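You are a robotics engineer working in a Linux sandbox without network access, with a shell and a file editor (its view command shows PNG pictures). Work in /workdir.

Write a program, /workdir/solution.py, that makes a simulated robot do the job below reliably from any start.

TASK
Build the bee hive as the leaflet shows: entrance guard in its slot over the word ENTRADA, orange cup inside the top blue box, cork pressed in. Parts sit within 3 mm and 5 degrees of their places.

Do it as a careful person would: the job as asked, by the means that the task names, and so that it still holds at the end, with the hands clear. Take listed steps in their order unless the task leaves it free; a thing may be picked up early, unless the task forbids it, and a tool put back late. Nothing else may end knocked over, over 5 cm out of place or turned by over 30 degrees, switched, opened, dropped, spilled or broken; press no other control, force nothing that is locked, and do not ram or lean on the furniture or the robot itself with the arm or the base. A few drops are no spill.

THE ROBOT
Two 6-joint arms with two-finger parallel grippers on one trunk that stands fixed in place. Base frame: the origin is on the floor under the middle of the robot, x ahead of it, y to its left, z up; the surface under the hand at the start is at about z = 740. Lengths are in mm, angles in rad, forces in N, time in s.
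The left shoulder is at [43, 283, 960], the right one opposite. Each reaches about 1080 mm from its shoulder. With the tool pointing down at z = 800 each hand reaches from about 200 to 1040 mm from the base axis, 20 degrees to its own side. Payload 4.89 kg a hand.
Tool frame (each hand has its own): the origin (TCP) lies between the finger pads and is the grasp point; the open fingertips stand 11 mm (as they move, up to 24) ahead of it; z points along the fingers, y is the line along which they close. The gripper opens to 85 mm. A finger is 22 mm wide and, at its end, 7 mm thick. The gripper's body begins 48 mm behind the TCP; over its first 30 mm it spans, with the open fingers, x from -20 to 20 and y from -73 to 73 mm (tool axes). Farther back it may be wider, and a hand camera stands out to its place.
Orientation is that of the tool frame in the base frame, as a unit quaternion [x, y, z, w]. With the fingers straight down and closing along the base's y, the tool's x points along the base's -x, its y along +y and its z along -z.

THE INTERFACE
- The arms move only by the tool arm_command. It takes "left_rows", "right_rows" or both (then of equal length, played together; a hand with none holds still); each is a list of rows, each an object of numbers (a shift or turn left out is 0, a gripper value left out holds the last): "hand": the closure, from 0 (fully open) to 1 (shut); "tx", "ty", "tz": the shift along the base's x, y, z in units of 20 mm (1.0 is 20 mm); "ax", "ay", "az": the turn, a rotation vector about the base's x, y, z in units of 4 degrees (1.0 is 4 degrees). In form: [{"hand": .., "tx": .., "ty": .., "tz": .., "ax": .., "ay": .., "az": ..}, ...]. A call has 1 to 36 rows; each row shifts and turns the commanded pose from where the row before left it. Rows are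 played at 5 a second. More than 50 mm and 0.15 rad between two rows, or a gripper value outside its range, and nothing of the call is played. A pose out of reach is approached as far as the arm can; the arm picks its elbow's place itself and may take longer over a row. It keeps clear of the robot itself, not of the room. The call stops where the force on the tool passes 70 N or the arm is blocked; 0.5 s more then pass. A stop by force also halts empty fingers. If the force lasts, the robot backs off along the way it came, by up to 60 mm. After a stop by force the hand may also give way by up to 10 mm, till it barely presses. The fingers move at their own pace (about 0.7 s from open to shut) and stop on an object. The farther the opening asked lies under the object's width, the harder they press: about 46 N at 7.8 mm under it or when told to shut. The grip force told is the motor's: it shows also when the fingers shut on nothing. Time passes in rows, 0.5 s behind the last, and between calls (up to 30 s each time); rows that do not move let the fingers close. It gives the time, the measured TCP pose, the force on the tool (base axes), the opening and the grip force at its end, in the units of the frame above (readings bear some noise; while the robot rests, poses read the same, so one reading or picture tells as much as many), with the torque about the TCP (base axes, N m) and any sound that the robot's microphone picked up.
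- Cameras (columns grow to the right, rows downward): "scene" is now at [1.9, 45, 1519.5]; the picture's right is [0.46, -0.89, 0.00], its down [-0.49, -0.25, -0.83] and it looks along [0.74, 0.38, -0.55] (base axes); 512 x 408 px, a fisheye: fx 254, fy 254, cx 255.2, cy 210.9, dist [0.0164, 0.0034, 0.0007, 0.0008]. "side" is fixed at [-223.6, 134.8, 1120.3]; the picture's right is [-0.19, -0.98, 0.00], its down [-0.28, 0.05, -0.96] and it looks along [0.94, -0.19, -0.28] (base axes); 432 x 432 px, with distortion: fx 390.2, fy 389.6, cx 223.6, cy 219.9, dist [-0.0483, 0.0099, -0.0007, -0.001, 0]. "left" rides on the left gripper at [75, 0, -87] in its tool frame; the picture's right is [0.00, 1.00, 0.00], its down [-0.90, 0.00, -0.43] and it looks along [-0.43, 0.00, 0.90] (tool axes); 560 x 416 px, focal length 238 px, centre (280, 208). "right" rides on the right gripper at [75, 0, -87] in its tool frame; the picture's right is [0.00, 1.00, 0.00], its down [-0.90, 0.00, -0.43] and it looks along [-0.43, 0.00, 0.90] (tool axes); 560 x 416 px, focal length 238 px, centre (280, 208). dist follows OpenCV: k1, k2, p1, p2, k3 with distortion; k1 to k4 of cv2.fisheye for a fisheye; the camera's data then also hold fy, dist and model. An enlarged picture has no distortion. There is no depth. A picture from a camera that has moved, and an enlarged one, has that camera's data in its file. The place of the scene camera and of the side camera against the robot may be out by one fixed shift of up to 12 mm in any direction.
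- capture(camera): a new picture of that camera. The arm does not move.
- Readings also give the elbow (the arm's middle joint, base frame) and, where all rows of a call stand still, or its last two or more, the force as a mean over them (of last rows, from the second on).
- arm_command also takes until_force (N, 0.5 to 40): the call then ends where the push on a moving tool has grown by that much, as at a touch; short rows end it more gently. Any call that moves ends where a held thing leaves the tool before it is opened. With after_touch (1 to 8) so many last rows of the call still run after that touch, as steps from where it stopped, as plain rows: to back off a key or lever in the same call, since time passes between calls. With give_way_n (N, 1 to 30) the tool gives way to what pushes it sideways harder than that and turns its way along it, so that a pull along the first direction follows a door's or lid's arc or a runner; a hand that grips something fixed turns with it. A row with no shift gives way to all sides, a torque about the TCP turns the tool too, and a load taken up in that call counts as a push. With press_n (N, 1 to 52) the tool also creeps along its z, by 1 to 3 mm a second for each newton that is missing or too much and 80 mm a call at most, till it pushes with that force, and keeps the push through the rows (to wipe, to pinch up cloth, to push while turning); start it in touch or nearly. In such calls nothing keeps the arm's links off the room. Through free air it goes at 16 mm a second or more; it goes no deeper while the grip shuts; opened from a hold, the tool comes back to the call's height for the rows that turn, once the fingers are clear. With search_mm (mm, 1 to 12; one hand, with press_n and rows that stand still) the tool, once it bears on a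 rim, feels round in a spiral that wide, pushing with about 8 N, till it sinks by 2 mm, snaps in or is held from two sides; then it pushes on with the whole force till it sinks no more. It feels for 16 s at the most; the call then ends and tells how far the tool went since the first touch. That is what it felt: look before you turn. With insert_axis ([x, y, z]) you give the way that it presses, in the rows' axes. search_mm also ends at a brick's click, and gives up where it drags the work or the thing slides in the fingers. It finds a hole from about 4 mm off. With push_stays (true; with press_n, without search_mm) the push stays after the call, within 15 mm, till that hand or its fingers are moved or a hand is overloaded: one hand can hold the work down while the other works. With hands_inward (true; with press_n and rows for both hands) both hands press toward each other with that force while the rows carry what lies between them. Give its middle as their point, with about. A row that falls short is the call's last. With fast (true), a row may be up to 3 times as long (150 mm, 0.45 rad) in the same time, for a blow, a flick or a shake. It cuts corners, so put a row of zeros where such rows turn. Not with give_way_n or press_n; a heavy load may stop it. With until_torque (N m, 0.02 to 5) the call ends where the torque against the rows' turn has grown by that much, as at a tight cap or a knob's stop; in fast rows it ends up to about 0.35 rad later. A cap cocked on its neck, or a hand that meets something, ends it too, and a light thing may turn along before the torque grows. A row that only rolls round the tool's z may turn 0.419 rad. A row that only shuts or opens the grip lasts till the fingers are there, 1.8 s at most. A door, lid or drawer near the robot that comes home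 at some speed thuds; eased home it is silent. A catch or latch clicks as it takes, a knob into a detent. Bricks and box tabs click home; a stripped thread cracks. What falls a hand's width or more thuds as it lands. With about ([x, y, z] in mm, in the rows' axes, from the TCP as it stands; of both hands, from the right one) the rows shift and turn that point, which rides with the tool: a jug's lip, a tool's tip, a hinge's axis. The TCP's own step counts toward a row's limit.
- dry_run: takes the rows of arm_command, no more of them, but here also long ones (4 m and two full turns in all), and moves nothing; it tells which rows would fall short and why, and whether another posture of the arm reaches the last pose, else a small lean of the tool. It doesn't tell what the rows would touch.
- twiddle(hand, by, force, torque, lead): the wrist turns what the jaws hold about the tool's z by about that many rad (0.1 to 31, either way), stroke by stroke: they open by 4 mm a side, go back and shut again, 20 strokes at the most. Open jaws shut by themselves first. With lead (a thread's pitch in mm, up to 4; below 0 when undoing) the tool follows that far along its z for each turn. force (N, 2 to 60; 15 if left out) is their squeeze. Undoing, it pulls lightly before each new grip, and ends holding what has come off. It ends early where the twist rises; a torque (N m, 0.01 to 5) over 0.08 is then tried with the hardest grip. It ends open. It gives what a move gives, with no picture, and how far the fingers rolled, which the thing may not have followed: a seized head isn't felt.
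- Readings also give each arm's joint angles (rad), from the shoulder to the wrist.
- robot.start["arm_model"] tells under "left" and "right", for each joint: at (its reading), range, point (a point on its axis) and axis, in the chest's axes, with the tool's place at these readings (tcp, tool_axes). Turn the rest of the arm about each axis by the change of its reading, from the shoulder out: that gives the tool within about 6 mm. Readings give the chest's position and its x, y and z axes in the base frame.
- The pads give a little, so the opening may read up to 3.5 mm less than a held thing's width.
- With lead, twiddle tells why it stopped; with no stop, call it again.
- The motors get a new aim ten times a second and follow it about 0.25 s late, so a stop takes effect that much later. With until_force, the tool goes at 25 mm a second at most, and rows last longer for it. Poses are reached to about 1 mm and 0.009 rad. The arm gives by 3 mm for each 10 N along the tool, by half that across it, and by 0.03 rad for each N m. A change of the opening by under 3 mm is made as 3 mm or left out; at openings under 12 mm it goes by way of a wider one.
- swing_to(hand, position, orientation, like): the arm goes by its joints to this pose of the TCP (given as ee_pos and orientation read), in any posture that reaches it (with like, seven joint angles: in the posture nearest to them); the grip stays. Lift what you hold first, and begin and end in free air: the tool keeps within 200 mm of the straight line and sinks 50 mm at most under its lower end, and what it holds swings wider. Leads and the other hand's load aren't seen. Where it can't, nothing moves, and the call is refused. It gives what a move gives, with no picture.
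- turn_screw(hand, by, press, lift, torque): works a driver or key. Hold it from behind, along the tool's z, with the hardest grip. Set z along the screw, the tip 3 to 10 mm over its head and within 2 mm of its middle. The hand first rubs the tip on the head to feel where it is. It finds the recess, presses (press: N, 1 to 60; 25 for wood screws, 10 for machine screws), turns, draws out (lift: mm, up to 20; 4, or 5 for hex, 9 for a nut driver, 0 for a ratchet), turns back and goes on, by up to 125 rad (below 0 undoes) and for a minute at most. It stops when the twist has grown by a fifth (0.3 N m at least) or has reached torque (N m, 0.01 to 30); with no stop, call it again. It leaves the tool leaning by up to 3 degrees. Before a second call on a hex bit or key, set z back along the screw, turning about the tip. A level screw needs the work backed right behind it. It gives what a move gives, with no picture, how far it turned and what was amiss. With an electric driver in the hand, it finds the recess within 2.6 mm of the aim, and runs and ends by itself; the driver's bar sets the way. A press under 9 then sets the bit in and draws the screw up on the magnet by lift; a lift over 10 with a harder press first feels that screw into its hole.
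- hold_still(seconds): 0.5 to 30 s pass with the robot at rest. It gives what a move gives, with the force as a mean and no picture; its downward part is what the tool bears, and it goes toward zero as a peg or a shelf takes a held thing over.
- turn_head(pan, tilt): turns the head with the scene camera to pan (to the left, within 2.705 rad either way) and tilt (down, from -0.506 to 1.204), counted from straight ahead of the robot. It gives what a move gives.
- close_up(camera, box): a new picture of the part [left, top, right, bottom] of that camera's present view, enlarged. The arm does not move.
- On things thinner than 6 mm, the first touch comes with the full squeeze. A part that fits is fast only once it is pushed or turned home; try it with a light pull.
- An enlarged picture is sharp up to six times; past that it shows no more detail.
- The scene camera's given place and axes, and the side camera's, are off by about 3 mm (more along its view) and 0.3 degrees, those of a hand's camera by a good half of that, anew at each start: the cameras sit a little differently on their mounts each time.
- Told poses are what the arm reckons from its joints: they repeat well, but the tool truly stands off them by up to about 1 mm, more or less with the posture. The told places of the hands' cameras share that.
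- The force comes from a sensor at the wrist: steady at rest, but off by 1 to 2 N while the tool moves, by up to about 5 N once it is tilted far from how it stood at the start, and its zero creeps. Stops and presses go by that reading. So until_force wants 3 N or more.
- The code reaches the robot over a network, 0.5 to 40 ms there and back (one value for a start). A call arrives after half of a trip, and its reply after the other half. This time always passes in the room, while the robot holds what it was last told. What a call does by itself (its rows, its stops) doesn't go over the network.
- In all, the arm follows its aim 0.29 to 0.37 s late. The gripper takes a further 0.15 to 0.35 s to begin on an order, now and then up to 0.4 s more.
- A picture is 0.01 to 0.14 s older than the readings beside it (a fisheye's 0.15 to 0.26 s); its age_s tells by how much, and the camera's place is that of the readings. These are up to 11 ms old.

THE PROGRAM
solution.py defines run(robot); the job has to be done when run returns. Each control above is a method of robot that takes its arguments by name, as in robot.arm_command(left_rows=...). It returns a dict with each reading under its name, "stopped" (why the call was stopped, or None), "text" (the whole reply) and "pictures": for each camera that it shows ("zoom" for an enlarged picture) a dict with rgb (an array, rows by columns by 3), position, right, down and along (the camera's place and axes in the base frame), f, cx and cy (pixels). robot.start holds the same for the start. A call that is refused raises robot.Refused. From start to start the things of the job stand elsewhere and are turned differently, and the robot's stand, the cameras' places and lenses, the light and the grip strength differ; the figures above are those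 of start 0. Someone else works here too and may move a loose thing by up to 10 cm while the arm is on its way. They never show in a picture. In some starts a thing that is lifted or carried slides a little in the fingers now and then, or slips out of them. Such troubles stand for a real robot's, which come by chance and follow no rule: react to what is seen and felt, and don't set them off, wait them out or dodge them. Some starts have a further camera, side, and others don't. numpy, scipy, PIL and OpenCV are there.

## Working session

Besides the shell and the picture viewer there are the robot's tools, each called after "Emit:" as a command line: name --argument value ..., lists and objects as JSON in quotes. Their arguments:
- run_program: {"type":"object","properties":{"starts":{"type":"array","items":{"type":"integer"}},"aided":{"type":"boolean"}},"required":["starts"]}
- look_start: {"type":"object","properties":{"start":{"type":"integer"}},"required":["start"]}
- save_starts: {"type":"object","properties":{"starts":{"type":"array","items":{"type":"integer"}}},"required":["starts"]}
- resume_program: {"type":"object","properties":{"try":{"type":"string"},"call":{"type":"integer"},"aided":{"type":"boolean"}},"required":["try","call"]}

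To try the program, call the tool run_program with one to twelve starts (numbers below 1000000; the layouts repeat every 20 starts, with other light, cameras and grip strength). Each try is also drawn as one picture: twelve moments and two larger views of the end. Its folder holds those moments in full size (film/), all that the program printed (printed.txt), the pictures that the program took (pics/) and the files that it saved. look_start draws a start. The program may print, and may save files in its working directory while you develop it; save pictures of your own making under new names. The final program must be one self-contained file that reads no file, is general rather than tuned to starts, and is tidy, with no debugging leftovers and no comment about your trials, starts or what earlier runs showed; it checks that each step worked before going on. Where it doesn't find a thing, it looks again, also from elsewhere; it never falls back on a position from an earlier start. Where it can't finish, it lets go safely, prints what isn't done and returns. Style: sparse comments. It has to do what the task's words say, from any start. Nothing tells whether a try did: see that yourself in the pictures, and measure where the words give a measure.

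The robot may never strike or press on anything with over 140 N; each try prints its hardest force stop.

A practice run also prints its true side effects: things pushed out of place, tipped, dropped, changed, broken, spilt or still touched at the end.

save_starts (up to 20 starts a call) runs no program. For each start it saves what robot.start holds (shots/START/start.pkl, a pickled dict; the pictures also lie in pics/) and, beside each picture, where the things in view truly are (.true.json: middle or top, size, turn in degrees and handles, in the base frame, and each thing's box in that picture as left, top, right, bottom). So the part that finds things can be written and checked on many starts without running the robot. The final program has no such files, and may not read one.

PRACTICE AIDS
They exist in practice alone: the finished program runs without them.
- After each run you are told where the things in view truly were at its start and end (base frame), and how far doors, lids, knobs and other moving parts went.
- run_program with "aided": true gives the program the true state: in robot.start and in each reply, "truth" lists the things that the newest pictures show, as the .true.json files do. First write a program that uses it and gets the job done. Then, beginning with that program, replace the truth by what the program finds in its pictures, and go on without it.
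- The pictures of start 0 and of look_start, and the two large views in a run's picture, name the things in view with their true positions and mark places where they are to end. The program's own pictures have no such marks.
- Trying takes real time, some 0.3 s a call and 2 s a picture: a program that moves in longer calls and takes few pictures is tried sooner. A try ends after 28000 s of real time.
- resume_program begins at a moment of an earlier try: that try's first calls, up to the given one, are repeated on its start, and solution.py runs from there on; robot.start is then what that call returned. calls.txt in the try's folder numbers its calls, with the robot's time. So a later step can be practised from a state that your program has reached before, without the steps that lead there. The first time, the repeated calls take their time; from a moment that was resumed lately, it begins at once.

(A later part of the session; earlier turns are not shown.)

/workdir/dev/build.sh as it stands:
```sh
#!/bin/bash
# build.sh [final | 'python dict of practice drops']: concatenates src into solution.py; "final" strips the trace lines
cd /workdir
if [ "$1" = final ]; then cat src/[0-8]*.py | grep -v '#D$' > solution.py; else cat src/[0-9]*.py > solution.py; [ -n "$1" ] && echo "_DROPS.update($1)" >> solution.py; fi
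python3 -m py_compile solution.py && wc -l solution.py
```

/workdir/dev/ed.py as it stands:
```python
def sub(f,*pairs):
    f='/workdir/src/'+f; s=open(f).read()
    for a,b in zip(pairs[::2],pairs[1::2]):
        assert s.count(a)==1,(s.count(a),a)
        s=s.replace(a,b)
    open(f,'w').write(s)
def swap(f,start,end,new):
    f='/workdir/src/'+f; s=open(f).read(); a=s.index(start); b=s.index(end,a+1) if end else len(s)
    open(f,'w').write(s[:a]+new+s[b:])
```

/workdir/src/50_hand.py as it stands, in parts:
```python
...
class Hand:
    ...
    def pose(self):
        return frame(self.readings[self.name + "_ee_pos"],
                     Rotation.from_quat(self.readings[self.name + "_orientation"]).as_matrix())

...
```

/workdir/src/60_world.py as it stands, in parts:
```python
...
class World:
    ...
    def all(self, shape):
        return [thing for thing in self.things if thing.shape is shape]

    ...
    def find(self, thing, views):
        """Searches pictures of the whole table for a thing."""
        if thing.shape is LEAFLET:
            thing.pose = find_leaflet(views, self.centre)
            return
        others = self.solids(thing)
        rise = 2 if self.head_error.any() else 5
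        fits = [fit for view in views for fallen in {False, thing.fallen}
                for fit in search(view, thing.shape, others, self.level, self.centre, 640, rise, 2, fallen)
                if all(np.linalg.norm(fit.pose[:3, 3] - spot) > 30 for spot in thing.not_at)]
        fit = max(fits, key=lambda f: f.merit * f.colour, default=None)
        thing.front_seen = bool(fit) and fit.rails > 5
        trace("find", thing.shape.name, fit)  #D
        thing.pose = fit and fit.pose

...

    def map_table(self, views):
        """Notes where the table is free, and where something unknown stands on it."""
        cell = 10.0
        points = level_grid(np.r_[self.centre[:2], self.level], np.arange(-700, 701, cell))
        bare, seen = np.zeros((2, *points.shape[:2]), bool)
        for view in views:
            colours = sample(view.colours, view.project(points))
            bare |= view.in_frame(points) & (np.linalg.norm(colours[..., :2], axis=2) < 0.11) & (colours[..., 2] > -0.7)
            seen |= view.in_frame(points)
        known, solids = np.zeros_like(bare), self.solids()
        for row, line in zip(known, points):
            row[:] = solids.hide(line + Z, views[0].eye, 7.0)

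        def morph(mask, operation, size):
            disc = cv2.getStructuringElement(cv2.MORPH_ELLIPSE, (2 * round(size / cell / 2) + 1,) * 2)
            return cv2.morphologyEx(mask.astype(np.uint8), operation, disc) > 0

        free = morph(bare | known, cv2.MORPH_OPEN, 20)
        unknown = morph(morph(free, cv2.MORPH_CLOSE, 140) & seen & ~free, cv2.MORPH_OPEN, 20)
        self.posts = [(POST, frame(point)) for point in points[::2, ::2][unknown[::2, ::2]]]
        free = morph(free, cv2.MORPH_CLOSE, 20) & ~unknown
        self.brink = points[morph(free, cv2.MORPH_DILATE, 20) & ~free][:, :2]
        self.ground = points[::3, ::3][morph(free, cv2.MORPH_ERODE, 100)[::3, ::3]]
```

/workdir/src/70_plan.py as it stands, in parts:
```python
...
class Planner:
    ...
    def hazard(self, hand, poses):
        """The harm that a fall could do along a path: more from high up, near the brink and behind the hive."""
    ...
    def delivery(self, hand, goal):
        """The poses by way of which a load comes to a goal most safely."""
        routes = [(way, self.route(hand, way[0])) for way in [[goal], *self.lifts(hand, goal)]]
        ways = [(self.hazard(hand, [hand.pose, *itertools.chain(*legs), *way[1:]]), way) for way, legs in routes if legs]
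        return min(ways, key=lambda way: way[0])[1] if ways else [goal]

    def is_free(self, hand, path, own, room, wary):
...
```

Emit:
run_program --starts '[1003,1004,1006,1008,1012]' --aided true

```text
start 1003: the program ran to its end; ended at 698 s after 343 calls; force stops 0; side effects: none; picture: runs/037_start1003/film.png
truly, at the start (base frame, mm): entrance guard middle [679.0, 442.0, 753.0], turned 19.0 degrees; brood box middle [898.0, 226.0, 766.0], turned -14.0 degrees; upper brood box middle [934.0, -90.0, 766.0], turned 13.0 degrees; honey super middle [737.0, 253.0, 761.0], turned -173.0 degrees; honey super middle [749.0, -188.0, 761.0], turned 1.0 degrees; feeder cup middle [677.0, 386.0, 753.0], turned 27.0 degrees; hive lid middle [895.0, -364.0, 760.0], turned 165.0 degrees; vent cork middle [658.0, 91.0, 754.0], turned -8.0 degrees
truly, at the end (base frame, mm): entrance guard middle [762.0, 60.0, 799.0], turned -90.0 degrees; brood box middle [831.0, 59.0, 791.0], turned -90.0 degrees; upper brood box middle [835.0, 60.0, 836.0], turned 90.0 degrees; honey super middle [836.0, 60.0, 911.0], turned -89.0 degrees; honey super middle [835.0, 59.0, 876.0], turned 91.0 degrees; feeder cup middle [837.0, 60.0, 908.0], turned -32.0 degrees; hive lid middle [836.0, 60.0, 945.0], turned 91.0 degrees; vent cork middle [836.0, 60.0, 951.0], turned -21.0 degrees
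yellow box: in its place
guard: in its place
green box: in its place
blue box: in its place
blue box: in its place
cup: in its place
lid: in its place
cork: in its place

start 1004: the program ran to its end; ended at 700 s after 377 calls; force stops 0; side effects: none; picture: runs/037_start1004/film.png
truly, at the start (base frame, mm): entrance guard middle [781.0, 224.0, 753.0], turned 58.0 degrees; brood box middle [912.0, 34.0, 766.0], turned -91.0 degrees; upper brood box middle [907.0, -284.0, 766.0], turned 167.0 degrees; honey super middle [717.0, -1.0, 761.0], turned 10.0 degrees; honey super middle [734.0, -284.0, 761.0], turned -109.0 degrees; feeder cup middle [705.0, 152.0, 753.0], turned 66.0 degrees; hive lid middle [946.0, -482.0, 760.0], turned -26.0 degrees; vent cork middle [661.0, -167.0, 754.0], turned -6.0 degrees; feeder bottle middle [880.0, -745.0, 822.0], turned 180.0 degrees
truly, at the end (base frame, mm): entrance guard middle [762.0, -140.0, 799.0], turned -90.0 degrees; brood box middle [831.0, -140.0, 791.0], turned -90.0 degrees; upper brood box middle [834.0, -141.0, 836.0], turned 90.0 degrees; honey super middle [835.0, -141.0, 911.0], turned -90.0 degrees; honey super middle [835.0, -141.0, 876.0], turned -90.0 degrees; feeder cup middle [835.0, -141.0, 908.0], turned 81.0 degrees; hive lid middle [836.0, -141.0, 945.0], turned -90.0 degrees; vent cork middle [836.0, -141.0, 951.0], turned 9.0 degrees
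yellow box: in its place
guard: in its place
green box: in its place
blue box: in its place
blue box: in its place
cup: in its place
lid: in its place
cork: in its place

start 1006: the program ran to its end; ended at 714 s after 357 calls; force stops 0; side effects: none; picture: runs/037_start1006/film.png
truly, at the start (base frame, mm): entrance guard middle [606.0, 227.0, 753.0], turned -96.0 degrees; brood box middle [825.0, 81.0, 766.0], turned -79.0 degrees; upper brood box middle [800.0, -254.0, 766.0], turned -79.0 degrees; honey super middle [643.0, 69.0, 761.0], turned -95.0 degrees; honey super middle [606.0, -419.0, 761.0], turned 178.0 degrees; feeder cup middle [637.0, 304.0, 753.0], turned -61.0 degrees; hive lid middle [833.0, -428.0, 760.0], turned -171.0 degrees; vent cork middle [884.0, 222.0, 754.0], turned -120.0 degrees; parts block middle [785.0, 205.0, 748.0], turned -90.0 degrees; feeder bottle middle [780.0, -695.0, 822.0], turned -180.0 degrees; leaflet middle [1024.0, -90.0, 873.0], turned -90.0 degrees
truly, at the end (base frame, mm): entrance guard middle [662.0, -90.0, 799.0], turned -90.0 degrees; brood box middle [731.0, -90.0, 791.0], turned -90.0 degrees; upper brood box middle [735.0, -91.0, 836.0], turned -90.0 degrees; honey super middle [734.0, -90.0, 876.0], turned -90.0 degrees; honey super middle [735.0, -90.0, 911.0], turned -90.0 degrees; feeder cup middle [735.0, -90.0, 908.0], turned -108.0 degrees; hive lid middle [735.0, -90.0, 945.0], turned 90.0 degrees; vent cork middle [735.0, -90.0, 951.0], turned -152.0 degrees
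yellow box: in its place
guard: in its place
green box: in its place
blue box: in its place
blue box: in its place
cup: in its place
lid: something is in the way on the table
lid: in its place
cork: in its place

start 1008: the program ran to its end; ended at 792 s after 262 calls; force stops 0; side effects: hive super1 on the floor; picture: runs/037_start1008/film.png
truly, at the start (base frame, mm): entrance guard middle [997.0, 204.0, 753.0], turned -139.0 degrees; brood box middle [837.0, 168.0, 766.0], turned -95.0 degrees; upper brood box middle [817.0, -143.0, 766.0], turned -53.0 degrees; honey super middle [587.0, 131.0, 761.0], turned 6.0 degrees; honey super middle [640.0, -143.0, 761.0], turned -91.0 degrees; feeder cup middle [705.0, 395.0, 753.0], turned 8.0 degrees; hive lid middle [721.0, -340.0, 760.0], turned -44.0 degrees; vent cork middle [614.0, 258.0, 754.0], turned 141.0 degrees; feeder bottle middle [780.0, -595.0, 822.0], turned -180.0 degrees; parts block middle [785.0, 305.0, 748.0], turned -90.0 degrees; perch ring middle [655.0, -730.0, 747.0], turned -90.0 degrees
truly, at the end (base frame, mm): entrance guard middle [663.0, 11.0, 799.0], turned -90.0 degrees; brood box middle [731.0, 11.0, 791.0], turned -90.0 degrees; upper brood box middle [736.0, 11.0, 836.0], turned -90.0 degrees; honey super middle [587.0, 131.0, 761.0], turned 6.0 degrees; honey super middle [370.0, -410.0, 21.0], turned -31.0 degrees; feeder cup middle [705.0, 395.0, 753.0], turned 8.0 degrees; hive lid middle [721.0, -340.0, 760.0], turned -44.0 degrees; vent cork middle [614.0, 258.0, 754.0], turned 141.0 degrees
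yellow box: in its place
guard: in its place
green box: in its place
blue box: it has left the fingers
blue box: it has left the fingers
blue box: the hand fell short
blue box: the hand fell short
blue box: the hand fell short
blue box: the hand fell short
blue box: the hand fell short
Stopped: the blue box could not be put in its place
Not done: blue box, blue box, cup, lid, cork

start 1012: the program ran to its end; ended at 3808 s after 851 calls; force stops 0; side effects: hive lid on the floor; picture: runs/037_start1012/film.png
truly, at the start (base frame, mm): entrance guard middle [874.0, 343.0, 753.0], turned -169.0 degrees; brood box middle [811.0, 125.0, 766.0], turned -90.0 degrees; upper brood box middle [815.0, -205.0, 766.0], turned -90.0 degrees; honey super middle [618.0, 183.0, 761.0], turned -174.0 degrees; honey super middle [679.0, -165.0, 761.0], turned -180.0 degrees; feeder cup middle [574.0, 333.0, 753.0], turned -131.0 degrees; hive lid middle [659.0, -315.0, 760.0], turned -89.0 degrees; vent cork middle [694.0, 58.0, 754.0], turned 75.0 degrees; parts block middle [785.0, 255.0, 748.0], turned -90.0 degrees; feeder bottle middle [780.0, -645.0, 822.0], turned -180.0 degrees
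truly, at the end (base frame, mm): entrance guard middle [662.0, -40.0, 799.0], turned -90.0 degrees; brood box middle [731.0, -40.0, 791.0], turned -90.0 degrees; upper brood box middle [735.0, -40.0, 836.0], turned -90.0 degrees; honey super middle [735.0, -40.0, 911.0], turned -90.0 degrees; honey super middle [735.0, -40.0, 876.0], turned 90.0 degrees; feeder cup middle [735.0, -39.0, 908.0], turned 119.0 degrees; hive lid middle [983.0, 366.0, 20.0], turned 57.0 degrees; vent cork middle [660.0, 302.0, 754.0], turned 166.0 degrees
yellow box: in its place
guard: in its place
green box: in its place
blue box: stopped on the way
blue box: in its place
blue box: in its place
cup: stopped on the way
cup: it cannot be made out in the fingers
cup: something is in the way on the table
cup: in its place
lid: stopped on the way
lid: it is nowhere to be seen
lid: it is nowhere to be seen
lid: it is nowhere to be seen
lid: it is nowhere to be seen
lid: it is nowhere to be seen
lid: it is nowhere to be seen
lid: it is nowhere to be seen
Stopped: the lid could not be put in its place
Not done: lid, cork
```

```bash
cd /workdir && for s in 1003 1004 1006 1008 1012; do echo == $s; grep -E "FLIP|TROUBLE|STOP|prise|plan (blue|lid)" runs/037_start$s/trace.txt | cut -c1-230 | head -30; done
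```

```text
== 1003
c110 49s plan blue box [right cost 6.3 later 0 drop 0.0 place lean 54 cam 120 at [670.0, -329.0, 802.0]] from [750.0, -189.0, 740.0] lean 36
c131 50s CANNOT FLIP blue box
c131 56s plan blue box [right cost 5.1 later 0.23032745511426506 drop 0.0 place lean 36 cam 180 at [741.0, -168.0, 740.0]] from [674.0, -332.0, 800.0] lean 52
c134 64s plan blue box [right cost 6.6 later 0.23032745511426506 drop 0.0 place lean 36 cam -90 at [741.0, -168.0, 740.0]] from [671.0, -330.0, 801.0] lean 54
c151 65s plan blue box [left cost 0.2 later None drop 0.0 place lean 0 cam -180 at [834.0, 60.0, 854.0]] from [741.0, -168.0, 740.0] lean 0
c159 66s plan blue box [right cost 0.4 later None drop 0.0 place lean 0 cam -90 at [835.0, 59.0, 854.0]] from [741.0, -169.0, 739.0] lean 0
c193 69s plan blue box [left cost 0.1 later None drop 0.0 place lean 0 cam -179 at [833.0, 60.0, 889.0]] from [737.0, 253.0, 739.0] lean 0
c245 75s plan lid [right cost 6.8 later 0 drop 0.0 place lean 58 cam 135 at [727.0, -244.0, 808.0]] from [893.0, -368.0, 740.0] lean 50
c266 95s FLIPPED lid
c266 100s plan lid [right cost 6.4 later 1.9817667413189777 drop 0.0 place lean 24 cam 150 at [732.0, -273.0, 795.0]] from [767.0, -292.0, 781.0] lean 90
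c276 111s prise 15.20 [0.2, -0.9, -0.8] [0.3, -2.5, -2.0]
c288 112s plan lid [right cost 0.6 later None drop 0.0 place lean 10 cam -179 at [835.0, 59.0, 925.0]] from [714.0, -306.0, 740.0] lean 10
== 1004
c128 55s plan blue box [right cost 6.0 later 0 drop 0.0 place lean 54 cam -135 at [720.0, -396.0, 802.0]] from [734.0, -285.0, 738.0] lean 36
c149 56s CANNOT FLIP blue box
c149 60s plan blue box [right cost 3.8 later 0.04711485851796466 drop 0.0 place lean 36 cam 180 at [735.0, -381.0, 740.0]] from [720.0, -394.0, 800.0] lean 53
c167 60s plan blue box [right cost 0.0 later None drop 0.0 place lean 0 cam -180 at [835.0, -141.0, 854.0]] from [735.0, -381.0, 740.0] lean 0
c195 64s plan blue box [right cost 0.3 later None drop 0.0 place lean 0 cam -180 at [836.0, -141.0, 889.0]] from [718.0, -1.0, 739.0] lean 0
c279 73s plan lid [right cost 6.1 later 0 drop 0.0 place lean 58 cam -165 at [783.0, -436.0, 808.0]] from [948.0, -479.0, 740.0] lean 50
c301 90s FLIPPED lid
c301 96s plan lid [right cost 6.8 later 1.8639462370901247 drop 0.0 place lean 24 cam -120 at [779.0, -372.0, 795.0]] from [727.0, -458.0, 780.0] lean 90
c312 106s prise 15.20 [-0.3, -0.1, 0.4] [-0.5, -1.2, -1.4]
c324 107s plan lid [right cost 0.0 later None drop 0.0 place lean 0 cam -180 at [835.0, -141.0, 924.0]] from [743.0, -353.0, 740.0] lean 0
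== 1006
c112 54s plan blue box [right cost 4.5 later 0 drop 0.0 place lean 54 cam 135 at [629.0, 93.0, 802.0]] from [642.0, 68.0, 739.0] lean 36
c119 58s plan blue box [right cost 4.5 later 0 drop 0.0 place lean 54 cam 135 at [629.0, 93.0, 802.0]] from [653.0, 69.0, 739.0] lean 36
c122 63s plan blue box [right cost 4.5 later 0 drop 0.0 place lean 54 cam 135 at [629.0, 93.0, 802.0]] from [719.0, 73.0, 739.0] lean 36
c143 64s CANNOT FLIP blue box
c143 64s plan blue box [right cost 3.3 later None drop 0.0 place lean 36 cam 180 at [734.0, -91.0, 854.0]] from [635.0, 89.0, 797.0] lean 49
c151 70s plan blue box [right cost 4.3 later 0.04514887173956622 drop 0.0 place lean 36 cam -120 at [614.0, -252.0, 740.0]] from [629.0, 92.0, 801.0] lean 54
c169 71s plan blue box [right cost 0.0 later None drop 0.0 place lean 0 cam 180 at [734.0, -91.0, 854.0]] from [614.0, -252.0, 740.0] lean 0
c177 71s plan blue box [right cost 0.1 later None drop 0.0 place lean 0 cam 180 at [734.0, -91.0, 854.0]] from [614.0, -252.0, 739.0] lean 0
c200 75s plan blue box [right cost 0.2 later None drop 0.0 place lean 0 cam -90 at [735.0, -90.0, 889.0]] from [611.0, -420.0, 740.0] lean 0
c257 82s plan lid [right cost 5.3 later 0 drop 0.0 place lean 58 cam 120 at [684.0, -449.0, 808.0]] from [832.0, -427.0, 739.0] lean 50
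c278 101s FLIPPED lid
c278 108s plan lid [right cost 6.8 later 1.884896517847403 drop 0.0 place lean 24 cam -120 at [628.0, -303.0, 795.0]] from [658.0, -394.0, 781.0] lean 90
c289 116s prise 15.20 [-0.3, 0.2, -0.2] [-2.2, 0.1, -2.0]
c297 120s TROUBLE lid something is in the way on the table
c302 121s plan lid [right cost 0.1 later None drop 0.0 place lean 0 cam 180 at [735.0, -89.0, 925.0]] from [588.0, -297.0, 740.0] lean 0
== 1008
c110 53s plan blue box [right cost 5.1 later 0 drop 0.0 place lean 54 cam -120 at [603.0, -200.0, 802.0]] from [649.0, -146.0, 740.0] lean 36
c131 55s plan blue box [right cost 5.2 later 0 drop 0.0 place lean 30 cam 165 at [613.0, -181.0, 782.0]] from [605.0, -198.0, 799.0] lean 62
c140 55s plan blue box [right cost 5.0 later 0 drop 0.0 place lean 30 cam 165 at [613.0, -181.0, 782.0]] from [604.0, -199.0, 801.0] lean 60
c143 72s FLIPPED blue box
c143 79s plan blue box [right cost 4.9 later 4.222937986233542 drop 0.0 place lean 61 cam -90 at [592.0, -181.0, 807.0]] from [646.0, -124.0, 793.0] lean 24
c152 79s STOP right stopped in row 7 (right hand): the held thing left the tool; the commanded pose is now the measured one [0.2, 0.1, -0.2] [695.9, -153.1, 830.1] 322.70
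c154 79s prise 0.00 [-0.6, 0.1, -0.4] [0.4, 0.6, 0.0]
c154 79s TROUBLE blue box it has left the fingers
c158 99s plan blue box [right cost 0.2 later None drop 0.0 place lean 0 cam -180 at [735.0, 9.0, 854.0]] from [641.0, -122.0, 744.0] lean 11
c165 114s plan blue box [right cost 4.9 later 4.220546704671024 drop 0.0 place lean 61 cam -90 at [592.0, -181.0, 807.0]] from [638.0, -130.0, 791.0] lean 24
c175 114s prise 28.10 [0.6, -0.8, -0.1] [-0.1, 0.2, -1.5]
c189 133s plan blue box [right cost 3.4 later 0.08778166299659496 drop 0.0 place lean 36 cam 180 at [823.0, -181.0, 740.0]] from [579.0, -183.0, 801.0] lean 54
c192 137s plan blue box [right cost 3.5 later 0.11491050370311724 drop 0.0 place lean 36 cam -120 at [613.0, -181.0, 740.0]] from [578.0, -184.0, 801.0] lean 54
c200 137s TROUBLE blue box it has left the fingers
c253 429s plan blue box [right cost 5.3 later 0.11491050370311724 drop 0.0 place lean 36 cam -120 at [613.0, -181.0, 740.0]] from [105.0, 150.0, 822.0] lean 54
c256 430s TROUBLE blue box the hand fell short
c256 437s plan blue box [right cost 5.3 later 0.11491050370311724 drop 0.0 place lean 36 cam -120 at [613.0, -181.0, 740.0]] from [105.0, 150.0, 822.0] lean 54
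c257 438s TROUBLE blue box the hand fell short
c257 444s plan blue box [right cost 5.3 later 0.11491050370311724 drop 0.0 place lean 36 cam -120 at [613.0, -181.0, 740.0]] from [105.0, 150.0, 822.0] lean 54
c258 444s TROUBLE blue box the hand fell short
c258 451s plan blue box [right cost 5.3 later 0.11491050370311724 drop 0.0 place lean 36 cam -120 at [613.0, -181.0, 740.0]] from [105.0, 150.0, 822.0] lean 54
c259 451s TROUBLE blue box the hand fell short
c259 458s plan blue box [right cost 5.3 later 0.11491050370311724 drop 0.0 place lean 36 cam -120 at [613.0, -181.0, 740.0]] from [105.0, 150.0, 822.0] lean 54
c260 458s TROUBLE blue box the hand fell short
== 1012
c125 56s plan blue box [right cost 4.2 later 0 drop 0.0 place lean 54 cam 105 at [895.0, -367.0, 802.0]] from [679.0, -165.0, 740.0] lean 36
c145 58s plan blue box [right cost 4.2 later 0 drop 0.0 place lean 54 cam 105 at [895.0, -367.0, 802.0]] from [864.0, -358.0, 740.0] lean 36
c155 59s STOP right stopped in row 21 (right hand): the held thing left the tool; the commanded pose is now the measured one [-1.0, -3.4, 2.1] [854.2, -422.7, 945.0] 309.00
c155 59s TROUBLE blue box stopped on the way
c159 60s plan blue box [right cost 4.2 later 0 drop 0.0 place lean 54 cam 105 at [895.0, -367.0, 802.0]] from [847.0, -318.0, 739.0] lean 36
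c179 61s CANNOT FLIP blue box
c179 65s plan blue box [right cost 3.9 later 0.08469506584249006 drop 0.0 place lean 36 cam 150 at [900.0, -387.0, 740.0]] from [893.0, -369.0, 800.0] lean 53
c181 69s plan blue box [right cost 4.2 later 0.10510101291252014 drop 0.0 place lean 36 cam 120 at [900.0, -387.0, 740.0]] from [893.0, -368.0, 801.0] lean 54
c198 70s plan blue box [right cost 0.1 later None drop 0.0 place lean 0 cam 180 at [735.0, -40.0, 854.0]] from [900.0, -387.0, 740.0] lean 0
c203 70s plan blue box [right cost 0.1 later None drop 0.0 place lean 0 cam 180 at [734.0, -40.0, 854.0]] from [899.0, -386.0, 739.0] lean 0
c227 74s plan blue box [left cost 0.2 later None drop 0.0 place lean 0 cam -180 at [735.0, -40.0, 889.0]] from [618.0, 183.0, 739.0] lean 0
c271 80s STOP left stopped in row 13 (left hand): the held thing left the tool; the commanded pose is now the measured one [-0.2, 0.9, -0.1] [734.8, 110.3, 845.3] 510.90
c271 80s TROUBLE cup stopped on the way
c285 86s TROUBLE cup it cannot be made out in the fingers
c310 93s STOP left stopped in row 4 (left hand): the held thing left the tool; the commanded pose is now the measured one [0.5, 1.8, -0.8] [588.0, 238.2, 825.4] 570.50
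c311 93s TROUBLE cup something is in the way on the table
c339 97s plan lid [right cost 5.0 later 0 drop 0.0 place lean 58 cam -75 at [665.0, -346.0, 808.0]] from [659.0, -316.0, 740.0] lean 50
c361 115s FLIPPED lid
c361 121s plan lid [right cost 6.8 later 1.906295614941796 drop 0.0 place lean 24 cam -120 at [644.0, -288.0, 795.0]] from [645.0, -279.0, 780.0] lean 90
c373 130s prise 15.20 [0.1, -0.5, -0.1] [-0.7, -0.9, -0.8]
c375 132s STOP right stopped in row 4 (right hand): the held thing left the tool; the commanded pose is now the measured one [-1.0, -1.2, 1.2] [583.4, -298.3, 1023.0] 722.80
c375 132s TROUBLE lid stopped on the way
c448 519s TROUBLE lid it is nowhere to be seen
c515 845s TROUBLE lid it is nowhere to be seen
c582 1129s TROUBLE lid it is nowhere to be seen
c649 1425s TROUBLE lid it is nowhere to be seen
c716 1674s TROUBLE lid it is nowhere to be seen
c783 1944s TROUBLE lid it is nowhere to be seen
c850 2228s TROUBLE lid it is nowhere to be seen
```

```bash
cd /workdir && cat > /tmp/e2.py <<'EOF'
exec(open('dev/ed.py').read())
sub('60_world.py', '''                if all(np.linalg.norm(fit.pose[:3, 3] - spot) > 30 for spot in thing.not_at)]
''', '''                if all(np.linalg.norm(fit.pose[:3, 3] - spot) > 30 for spot in thing.not_at)
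                and not (thing.fallen and self.off_table(fit.pose[:3, 3]))]
''', '''    def map_table(self, views):''', '''    def off_table(self, point):
        return np.linalg.norm((self.ground - point)[:, :2], axis=1).min(initial=np.inf) > 200

    def map_table(self, views):''')
EOF
python3 /tmp/e2.py; sed -n 38,56p src/60_world.py; cat dev/common.py | head -60; grep -n "def search" -A42 src/20_vision.py
```

```text
    def solids(self, *without):
        return Solids(self.placed(*without))

    def find(self, thing, views):
        """Searches pictures of the whole table for a thing."""
        if thing.shape is LEAFLET:
            thing.pose = find_leaflet(views, self.centre)
            return
        others = self.solids(thing)
        rise = 2 if self.head_error.any() else 5
        fits = [fit for view in views for fallen in {False, thing.fallen}
                for fit in search(view, thing.shape, others, self.level, self.centre, 640, rise, 2, fallen)
                if all(np.linalg.norm(fit.pose[:3, 3] - spot) > 30 for spot in thing.not_at)
                and not (thing.fallen and self.off_table(fit.pose[:3, 3]))]
        fit = max(fits, key=lambda f: f.merit * f.colour, default=None)
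        thing.front_seen = bool(fit) and fit.rails > 5
        trace("find", thing.shape.name, fit)  #D
        thing.pose = fit and fit.pose

import sys,glob,pickle,json,time
sys.path.insert(0,'/workdir/dev')
for _f in sorted(glob.glob('/workdir/src/[0-9]*.py')): exec(compile(open(_f).read(),_f,'exec'))
from tri import loadpic
from mont import grid,save
TS={'entrance guard':GUARD,'brood box':YELLOW,'upper brood box':GREEN,'honey super':BLUE,'feeder cup':CUP,'hive lid':LID,'vent cork':CORK,'parts block':BLOCK,'leaflet':LEAFLET}
def true_pose(t):
    s=TS[t['name']]; c=np.array(t['centre']); R=turn(Z,t['yaw'])
    if s is GUARD: return frame(c)@R@turn(X,t['tilt'])@frame((0,8,-22))
    if s is YELLOW: return frame(c)@R@frame((0,4,-26))
    return frame(c)@R@turn(X,t['tilt'])@frame(-s.middle)
def draw(view,fits,others=None):
    im=np.clip(view.image,0,255).astype(np.uint8).copy()
    for f in fits:
        s,P=(f.shape,f.pose) if hasattr(f,'pose') else f
        _,px,_,_,_=view.edges(s,P,others or Solids([]))
        for u in px: cv2.circle(im,tuple(int(a*8) for a in u),7,(0,255,255),-1,cv2.LINE_AA,3)
    return im
def load_views(d):
    out=[]
    for a,b,v,p in pickle.load(open(d+'/views.pkl','rb')):
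        P=v['pose']; pic=dict(rgb=v['rgb'],f=v['f'],cx=v['centre'][0]+.5,cy=v['centre'][1]+.5,position=P[:3,3],right=P[:3,0],down=P[:3,1],along=P[:3,2])
        w=View(pic,spheres=v['spheres']).balance(v['brown']); w.tool=v['tool']; w.world=v.get('world'); out.append((a,b,w,p))
    return out
def chip(v,shape,p,size=380,text='',rad=None,others=None):
    c=v.project(carry(p,shape.middle)); r=v.scale(carry(p,shape.middle))*(rad or 1.3*shape.radius)
    M=np.array([[2*r/size,0,c[0]-r],[0,2*r/size,c[1]-r]])
    im=cv2.warpAffine(v.rgb,M,(size,size),flags=cv2.INTER_CUBIC|cv2.WARP_INVERSE_MAP)
    for u in v.edges(shape,p,others or Solids([]))[1]:
        cv2.circle(im,tuple(int(k*8) for k in (u-c+r)*size/2/r),8,(255,0,255),-1,cv2.LINE_AA,3)
    cv2.putText(im,text,(3,15),0,.5,(255,255,0),1); return im[...,::-1]
def fit_dims(make,dims,groups,sig=1.0,zfix=None,iters=6):
    """groups: list of (pose,[views],slack6,others)"""
    names=list(dims); x=np.array([dims[k] for k in names],float); x0=x.copy(); poses=[g[0] for g in groups]; tot=np.zeros((len(groups),6))
    for it in range(iters):
        s=make(**dict(zip(names,x))); alts=[make(**dict(zip(names,x+0.02*np.eye(len(x))[i]))) for i in range(len(x))]
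        n=len(x)+6*len(groups); H=np.zeros((n,n)); b=np.zeros(n); rs=[]
        for gi,(g,P) in enumerate(zip(groups,poses)):
            for v in g[1]:
                eye=carry(inverse(P),v.eye); pts,tan,tags=s.outline(eye)
                ok=~Solids([(s,LEVEL)]).hide(pts,eye); W=carry(P,pts); ok&=v.shows(W,g[3])
                px=v.project(W[ok]); nr=unit(v.project(W[ok]+0.1*tan[ok]@P[:3,:3].T)-px)[:,::-1]*[1,-1]
                sc=v.scale(P[:3,3]); wd=max(1.0,sc*(0.8 if it<2 else 0.4))
                off,wt=v.steps_near(px,nr,2*wd+1); tr=wt*np.exp(-(off/wd)**2/2); m=tr.sum(1)+1e-9; r=(tr*off).sum(1)/m; w=m/(m+.25)/max(0.7,.2*sc)**2
                J=np.zeros((ok.sum(),n))
                for i,a in enumerate(alts): J[:,i]=((v.project(carry(P,a.outline(eye)[0][ok]))-px)*nr).sum(1)/0.02
                for i in range(6):
                    D=frame(0.02*np.eye(3)[i]) if i<3 else turn(np.eye(3)[i-3],0.02)
                    J[:,len(x)+6*gi+i]=((v.project(carry(P@D,pts[ok]))-px)*nr).sum(1)/0.02
                H+=(J.T*w)@J; b+=(J.T*w)@r; rs.append(np.sqrt(np.average(r**2,weights=w))/sc)
        pr=np.r_[np.full(len(x),sig),np.concatenate([g[2] for g in groups])]**-2.
        d=np.linalg.solve(H+np.diag(pr),b-pr*np.r_[x-x0,tot.ravel()]); x+=d[:len(x)]; tot+=d[len(x):].reshape(-1,6)
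        poses=[P@frame(e[:3],spin(np.radians(e[3:]))) for P,e in zip(poses,d[len(x):].reshape(-1,6))]
    sd=np.sqrt(np.diag(np.linalg.inv(H+np.diag(pr))))
    print({k:(round(a,2),round(c,2)) for k,a,c in zip(names,x.tolist(),sd.tolist())}); print('rms',np.round(rs,2))
    for P in poses: print(np.round(P[:3,3],2),round(angle_between(P[:3,2],Z),2))
    return make(**dict(zip(names,x))),poses
def shot(s,cam):
    p=loadpic(f'/workdir/shots/{s}/pics/000_{cam}.png'); tr={}
    for c in ('scene','left','right','side'):
333:def search(view, shape, others, level, centre, span, rise=0.5, count=1, fallen=False):
334-    """Looks for a shape at centre and within span mm of it; if it has fallen, also aslant or on other things."""
335-    spots = [np.r_[centre[:2], level]] if span < 300 and view.in_frame(centre) else []
336-    if fallen and spots:
337-        around = centre + np.array(list(itertools.product((-12, 12), (-12, 12), [25])))
338-        heights = np.r_[centre[2] - shape.height / 2, around[:, 2] - others.sink(around, level)]
339-        for height in np.sort(heights):
340-            if height > spots[-1][2] + 6:
341-                ray = centre - view.eye
342-                spots.append(centre + ray * (height + shape.height / 3 - centre[2]) / ray[2] - Z * shape.height / 3)
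343-    if span:
344-        cell = max(3.0, shape.radius / 12)
345-        table = level_grid(np.r_[centre[:2], level], np.arange(-span, span + 1, cell))
346-        spots += tinted_spots(view, shape, others, table, cell)[:count + (1 if fallen else 4)]
347-        if fallen:
348-            heights = np.float32([400 - others.sink(row + 400 * Z, level) for row in table])
349-            heights = cv2.dilate(heights, np.ones((1 if shape.small else 13,) * 2))
350-            tops = tinted_spots(view, shape, others, table + heights[..., None] * Z, cell)
351-            spots += [spot for spot in tops if spot[2] > level + 4][:count + 1]
352-    fits = [match_near(view, shape, spot, others, 0.5 * shape.radius + 8, rise, fallen) for spot in spots]
353-    slack = 4 + 2 * rise + 6 * fallen
354-    fits = [fit for fit in fits if fit and fit.good and is_borne(shape, fit.pose, others, level, slack)]
355-    if fallen:
356-        fits = [fit for fit in fits if (others.room_for(shape, fit.pose) < 6 if shape.small
357-                                        else shape.lowest(fit.pose) > level - 4 - 4 * rise)]
358-        for fit in fits:
359-            fit.favour = 0.85
360-    return sorted(fits, key=lambda f: -f.merit * f.colour)
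361-
362-
363-def is_borne(shape, pose, others, level, slack):
364-    """Whether a shape would lie on the table or on another part; nothing stays on the steep leaflet."""
365-    parts = Solids([(other, place) for other, place in others.placed if other is not LEAFLET])
366-    return abs(min(parts.room_for(shape, pose), shape.lowest(pose) - level)) < slack
367-
368-
369-def tinted_spots(view, shape, others, ground, cell):
370-    """Points of a grid over which a picture has a patch of the shape's colour, the strongest first."""
371-    points = ground + 0.6 * shape.height * Z
372-    tint = sample(view.likeness(shape), view.project(points)) * view.in_frame(points, 0)
373-    busy = np.flatnonzero(tint > 0.05)
374-    for chunk in np.array_split(busy, len(busy) // 3000 + 1):
375-        tint.flat[chunk[others.hide(points.reshape(-1, 3)[chunk], view.eye, 5.0)]] = 0
```

```bash
cd /workdir && cat > /tmp/e3.py <<'EOF'
exec(open('dev/ed.py').read())
sub('60_world.py', '''and not (thing.fallen and self.off_table(fit.pose[:3, 3]))]''', '''and not self.off_table(fit.pose[:3, 3])]''',
'''return np.linalg.norm((self.ground - point)[:, :2], axis=1).min(initial=np.inf) > 200''', '''return len(self.ground) > 0 and np.linalg.norm((self.ground - point)[:, :2], axis=1).min() > 200''')
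EOF
python3 /tmp/e3.py; dev/build.sh final; awk 'length>120{print FILENAME": "FNR": "length}' solution.py; grep -n "trace\|#D" solution.py | head; python3 -m pyflakes solution.py 2>&1 | head
```

```text
2313 solution.py
solution.py: 1526: 121
74:    cosine = (np.trace(a[:3, :3].T @ b[:3, :3]) - 1) / 2
python3.13: No module named pyflakes
```

```bash
cd /workdir && sed -n 1522,1529p solution.py && cat > /tmp/e4.py <<'EOF'
exec(open('dev/ed.py').read())
sub('70_plan.py', '''        ways = [(self.hazard(hand, [hand.pose, *itertools.chain(*legs), *way[1:]]), way) for way, legs in routes if legs]
''', '''        ways = [(self.hazard(hand, [hand.pose, *itertools.chain(*legs), *way[1:]]), way)
                for way, legs in routes if legs]
''')
EOF
python3 /tmp/e4.py; dev/build.sh final; awk 'length>120{print FILENAME": "FNR": "length}' solution.py; cp solution.py backup/final_038.py; cp -r src backup/src_038
```

```text
    def delivery(self, hand, goal):
        """The poses by way of which a load comes to a goal most safely."""
        routes = [(way, self.route(hand, way[0])) for way in [[goal], *self.lifts(hand, goal)]]
        ways = [(self.hazard(hand, [hand.pose, *itertools.chain(*legs), *way[1:]]), way) for way, legs in routes if legs]
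        return min(ways, key=lambda way: way[0])[1] if ways else [goal]

    def is_free(self, hand, path, own, room, wary):
2314 solution.py
```

Emit:
run_program --starts '[1031,1032,1033,1034,1035,1036]'

```text
start 1031: the program ran to its end; ended at 448 s after 148 calls; force stops 0; side effects: none; picture: runs/038_start1031/film.png
truly, at the start (base frame, mm): entrance guard middle [841.0, 47.0, 753.0], turned -6.0 degrees; brood box middle [843.0, 162.0, 766.0], turned 5.0 degrees; upper brood box middle [820.0, -124.0, 766.0], turned -146.0 degrees; honey super middle [644.0, 202.0, 761.0], turned -92.0 degrees; honey super middle [618.0, -123.0, 761.0], turned -132.0 degrees; feeder cup middle [632.0, 381.0, 753.0], turned -35.0 degrees; hive lid middle [667.0, -310.0, 760.0], turned -87.0 degrees; vent cork middle [583.0, 67.0, 754.0], turned -97.0 degrees; parts block middle [785.0, 305.0, 748.0], turned -90.0 degrees
truly, at the end (base frame, mm): entrance guard middle [731.0, 4.0, 770.0], turned 161.0 degrees; brood box middle [732.0, 10.0, 791.0], turned -90.0 degrees; upper brood box middle [820.0, -124.0, 766.0], turned -146.0 degrees; honey super middle [644.0, 202.0, 761.0], turned -92.0 degrees; honey super middle [618.0, -123.0, 761.0], turned -132.0 degrees; feeder cup middle [632.0, 381.0, 753.0], turned -35.0 degrees; hive lid middle [667.0, -310.0, 760.0], turned -87.0 degrees; vent cork middle [583.0, 67.0, 754.0], turned -97.0 degrees
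guard: stopped on the way
yellow box: in its place
guard: no way to take it
guard: no way to take it
guard: no way to take it
guard: no way to take it
guard: no way to take it
guard: no way to take it
guard: no way to take it
guard: no way to take it
Stopped: the guard could not be put in its place
Not done: guard, green box, blue box, blue box, cup, lid, cork

start 1032: the program ran to its end; ended at 548 s after 288 calls; force stops 0; side effects: none; picture: runs/038_start1032/film.png
truly, at the start (base frame, mm): entrance guard middle [874.0, 343.0, 753.0], turned -169.0 degrees; brood box middle [811.0, 125.0, 766.0], turned -90.0 degrees; upper brood box middle [815.0, -205.0, 766.0], turned -90.0 degrees; honey super middle [618.0, 183.0, 761.0], turned -174.0 degrees; honey super middle [679.0, -166.0, 761.0], turned -180.0 degrees; feeder cup middle [575.0, 333.0, 753.0], turned -131.0 degrees; hive lid middle [659.0, -315.0, 760.0], turned -89.0 degrees; vent cork middle [694.0, 58.0, 754.0], turned 75.0 degrees; parts block middle [785.0, 255.0, 748.0], turned -90.0 degrees
truly, at the end (base frame, mm): entrance guard middle [662.0, -41.0, 799.0], turned -90.0 degrees; brood box middle [731.0, -41.0, 791.0], turned -90.0 degrees; upper brood box middle [735.0, -41.0, 836.0], turned -90.0 degrees; honey super middle [735.0, -40.0, 876.0], turned -90.0 degrees; honey super middle [735.0, -40.0, 911.0], turned 91.0 degrees; feeder cup middle [735.0, -40.0, 908.0], turned 138.0 degrees; hive lid middle [736.0, -41.0, 945.0], turned -89.0 degrees; vent cork middle [736.0, -41.0, 951.0], turned 92.0 degrees
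yellow box: in its place
guard: in its place
green box: in its place
blue box: in its place
blue box: in its place
cup: stopped on the way
cup: in its place
lid: in its place
cork: in its place

start 1033: the program ran to its end; ended at 471 s after 256 calls; force stops 0; side effects: none; picture: runs/038_start1033/film.png
truly, at the start (base frame, mm): entrance guard middle [746.0, 337.0, 753.0], turned 105.0 degrees; brood box middle [797.0, 130.0, 766.0], turned -85.0 degrees; upper brood box middle [825.0, -202.0, 766.0], turned -91.0 degrees; honey super middle [644.0, 111.0, 761.0], turned -95.0 degrees; honey super middle [634.0, -172.0, 761.0], turned 151.0 degrees; feeder cup middle [869.0, -60.0, 753.0], turned -20.0 degrees; hive lid middle [754.0, -410.0, 760.0], turned 66.0 degrees; vent cork middle [691.0, 253.0, 754.0], turned -77.0 degrees; parts block middle [785.0, 255.0, 748.0], turned -90.0 degrees
truly, at the end (base frame, mm): entrance guard middle [662.0, -40.0, 799.0], turned -90.0 degrees; brood box middle [731.0, -41.0, 791.0], turned -90.0 degrees; upper brood box middle [735.0, -40.0, 836.0], turned -90.0 degrees; honey super middle [736.0, -40.0, 876.0], turned -90.0 degrees; honey super middle [736.0, -41.0, 911.0], turned 91.0 degrees; feeder cup middle [735.0, -40.0, 908.0], turned -98.0 degrees; hive lid middle [735.0, -41.0, 945.0], turned 90.0 degrees; vent cork middle [735.0, -41.0, 951.0], turned -106.0 degrees
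yellow box: in its place
guard: in its place
green box: in its place
blue box: in its place
blue box: in its place
cup: in its place
lid: in its place
cork: in its place

start 1034: the program ran to its end; ended at 605 s after 331 calls; force stops 0; side effects: none; picture: runs/038_start1034/film.png
truly, at the start (base frame, mm): entrance guard middle [910.0, -23.0, 753.0], turned -100.0 degrees; brood box middle [844.0, 110.0, 766.0], turned -151.0 degrees; upper brood box middle [889.0, -206.0, 766.0], turned -93.0 degrees; honey super middle [677.0, 172.0, 761.0], turned -90.0 degrees; honey super middle [675.0, -227.0, 761.0], turned -92.0 degrees; feeder cup middle [708.0, 346.0, 753.0], turned 114.0 degrees; hive lid middle [797.0, -427.0, 760.0], turned -134.0 degrees; vent cork middle [944.0, 275.0, 754.0], turned -60.0 degrees; parts block middle [835.0, 255.0, 748.0], turned -90.0 degrees
truly, at the end (base frame, mm): entrance guard middle [712.0, -40.0, 799.0], turned -91.0 degrees; brood box middle [781.0, -40.0, 791.0], turned -90.0 degrees; upper brood box middle [785.0, -40.0, 836.0], turned -90.0 degrees; honey super middle [784.0, -39.0, 911.0], turned -90.0 degrees; honey super middle [784.0, -39.0, 876.0], turned -90.0 degrees; feeder cup middle [784.0, -39.0, 908.0], turned 68.0 degrees; hive lid middle [783.0, -38.0, 945.0], turned -90.0 degrees; vent cork middle [783.0, -38.0, 951.0], turned -117.0 degrees
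yellow box: in its place
guard: in its place
green box: stopped on the way
green box: in its place
blue box: in its place
blue box: in its place
cup: in its place
lid: stopped on the way
lid: stopped on the way
lid: in its place
cork: in its place

start 1035: the program ran to its end; ended at 577 s after 308 calls; force stops 0; side effects: none; picture: runs/038_start1035/film.png
truly, at the start (base frame, mm): entrance guard middle [544.0, 267.0, 753.0], turned -115.0 degrees; brood box middle [808.0, 200.0, 766.0], turned -18.0 degrees; upper brood box middle [802.0, -122.0, 766.0], turned -82.0 degrees; honey super middle [648.0, 225.0, 761.0], turned -90.0 degrees; honey super middle [624.0, -225.0, 761.0], turned 141.0 degrees; feeder cup middle [575.0, -27.0, 753.0], turned 96.0 degrees; hive lid middle [831.0, -304.0, 760.0], turned 17.0 degrees; vent cork middle [778.0, 426.0, 754.0], turned -128.0 degrees; feeder bottle middle [780.0, -545.0, 822.0], turned 180.0 degrees; parts block middle [785.0, 355.0, 748.0], turned -90.0 degrees
truly, at the end (base frame, mm): entrance guard middle [662.0, 60.0, 799.0], turned -90.0 degrees; brood box middle [731.0, 60.0, 791.0], turned -90.0 degrees; upper brood box middle [735.0, 60.0, 836.0], turned -90.0 degrees; honey super middle [735.0, 60.0, 876.0], turned -90.0 degrees; honey super middle [736.0, 60.0, 911.0], turned 90.0 degrees; feeder cup middle [736.0, 60.0, 908.0], turned -131.0 degrees; hive lid middle [737.0, 60.0, 945.0], turned 90.0 degrees; vent cork middle [737.0, 60.0, 951.0], turned 172.0 degrees
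yellow box: in its place
guard: in its place
green box: in its place
blue box: in its place
blue box: in its place
cup: stopped on the way
cup: in its place
lid: in its place
cork: in its place

start 1036: the program ran to its end; ended at 553 s after 284 calls; force stops 0; side effects: none; picture: runs/038_start1036/film.png
truly, at the start (base frame, mm): entrance guard middle [943.0, 161.0, 753.0], turned 72.0 degrees; brood box middle [814.0, 59.0, 766.0], turned -76.0 degrees; upper brood box middle [804.0, -265.0, 766.0], turned -91.0 degrees; honey super middle [628.0, 82.0, 761.0], turned -132.0 degrees; honey super middle [653.0, -264.0, 761.0], turned -101.0 degrees; feeder cup middle [808.0, 285.0, 753.0], turned -73.0 degrees; hive lid middle [924.0, -434.0, 760.0], turned 91.0 degrees; vent cork middle [558.0, -49.0, 754.0], turned 124.0 degrees; parts block middle [785.0, 205.0, 748.0], turned -90.0 degrees
truly, at the end (base frame, mm): entrance guard middle [663.0, -89.0, 799.0], turned -90.0 degrees; brood box middle [732.0, -90.0, 791.0], turned -90.0 degrees; upper brood box middle [735.0, -90.0, 836.0], turned -90.0 degrees; honey super middle [735.0, -90.0, 876.0], turned -90.0 degrees; honey super middle [736.0, -90.0, 911.0], turned -90.0 degrees; feeder cup middle [736.0, -89.0, 908.0], turned -117.0 degrees; hive lid middle [736.0, -90.0, 945.0], turned 90.0 degrees; vent cork middle [736.0, -90.0, 951.0], turned 125.0 degrees
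yellow box: in its place
guard: in its place
green box: in its place
blue box: in its place
blue box: in its place
cup: in its place
lid: in its place
cork: in its place
```

View /workdir/runs/038_start1031/film.png

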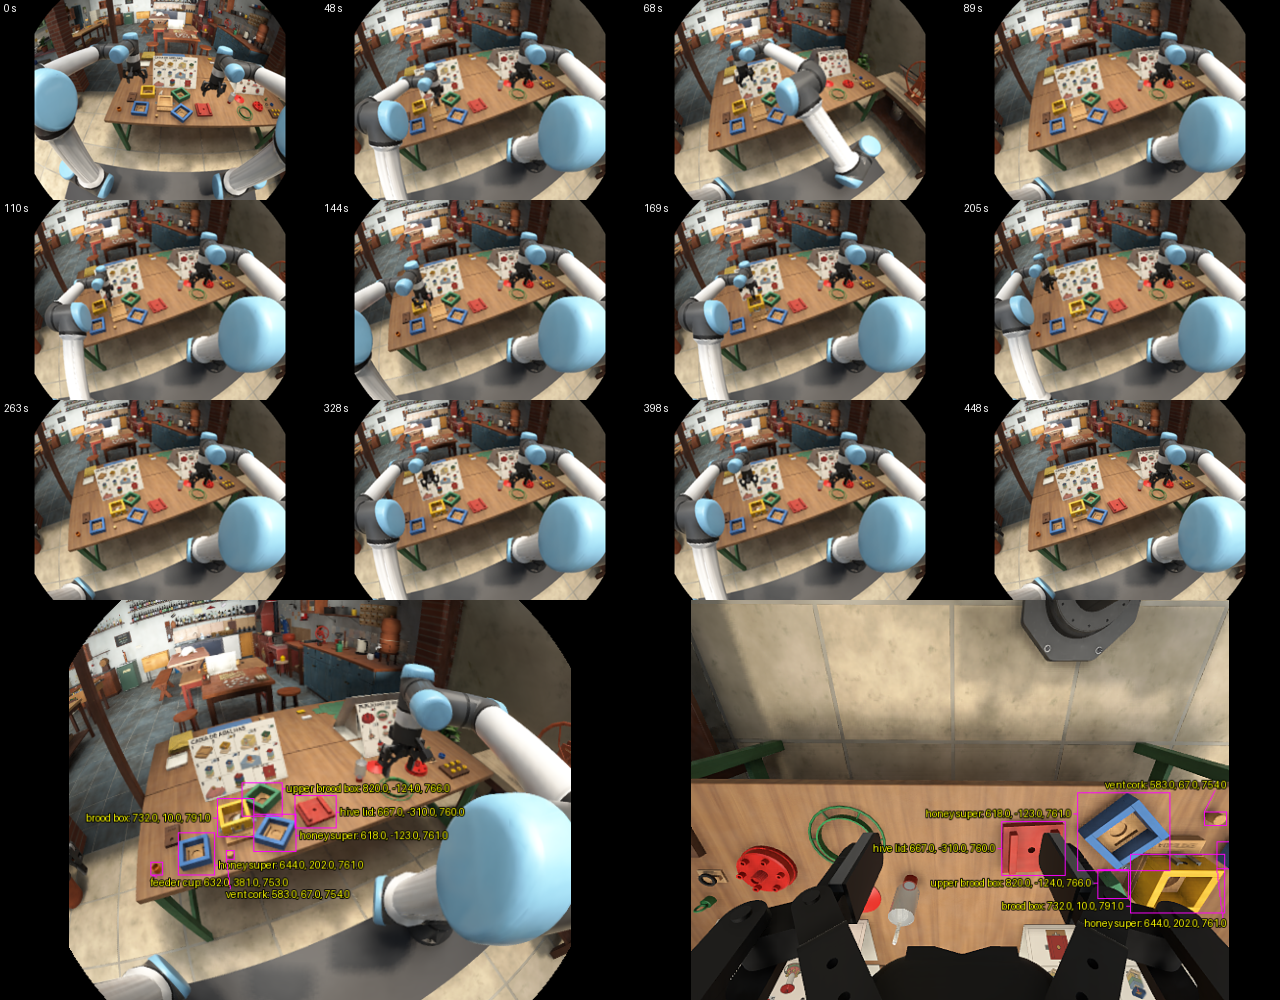

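```bash
cd /workdir && cut -c1-200 runs/038_start1031/calls.txt | sed -n 28,75p; ls runs/038_start1031/pics | head -60
```

```text
28 94.1 s capture
29 94.2 s close_up
30 103.7 s arm_command
31 108.0 s arm_command
32 108.0 s capture
33 108.1 s close_up
34 109.6 s arm_command
35 112.5 s arm_command
36 112.5 s close_up
37 114.5 s arm_command
38 116.0 s arm_command
39 116.0 s close_up
40 117.2 s arm_command
41 120.0 s arm_command
42 121.7 s arm_command
43 122.5 s arm_command
44 126.8 s arm_command
45 126.8 s capture
46 126.9 s close_up
47 144.4 s arm_command
48 144.4 s capture
49 144.5 s close_up
50 150.3 s arm_command
51 150.3 s close_up
52 152.1 s arm_command
53 156.2 s arm_command
54 156.2 s capture
55 157.3 s arm_command
56 160.2 s arm_command
57 160.2 s close_up
58 162.4 s arm_command
59 163.8 s arm_command
60 163.9 s close_up
61 165.2 s arm_command
62 168.8 s arm_command
63 169.6 s arm_command
64 169.7 s close_up
65 172.0 s arm_command
66 172.0 s close_up
67 173.0 s arm_command
68 175.3 s arm_command
69 176.6 s arm_command
70 177.5 s arm_command
71 177.5 s close_up
72 178.6 s arm_command
73 180.8 s arm_command
74 182.1 s arm_command
75 183.0 s arm_command
000_left.json
000_left.png
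000_right.json
000_right.png
000_scene.json
000_scene.png
000_side.json
000_side.png
005_zoom.json
005_zoom.png
007_zoom.json
007_zoom.png
009_zoom.json
009_zoom.png
012_left.json
012_left.png
014_zoom.json
014_zoom.png
017_zoom.json
017_zoom.png
020_zoom.json
020_zoom.png
025_right.json
025_right.png
027_zoom.json
027_zoom.png
030_zoom.json
030_zoom.png
033_zoom.json
033_zoom.png
038_left.json
038_left.png
039_zoom.json
039_zoom.png
043_left.json
043_left.png
044_zoom.json
044_zoom.png
048_zoom.json
048_zoom.png
052_zoom.json
052_zoom.png
059_left.json
059_left.png
060_zoom.json
060_zoom.png
063_left.json
063_left.png
064_zoom.json
064_zoom.png
066_zoom.json
066_zoom.png
070_left.json
070_left.png
074_zoom.json
074_zoom.png
077_zoom.json
077_zoom.png
082_zoom.json
082_zoom.png
```

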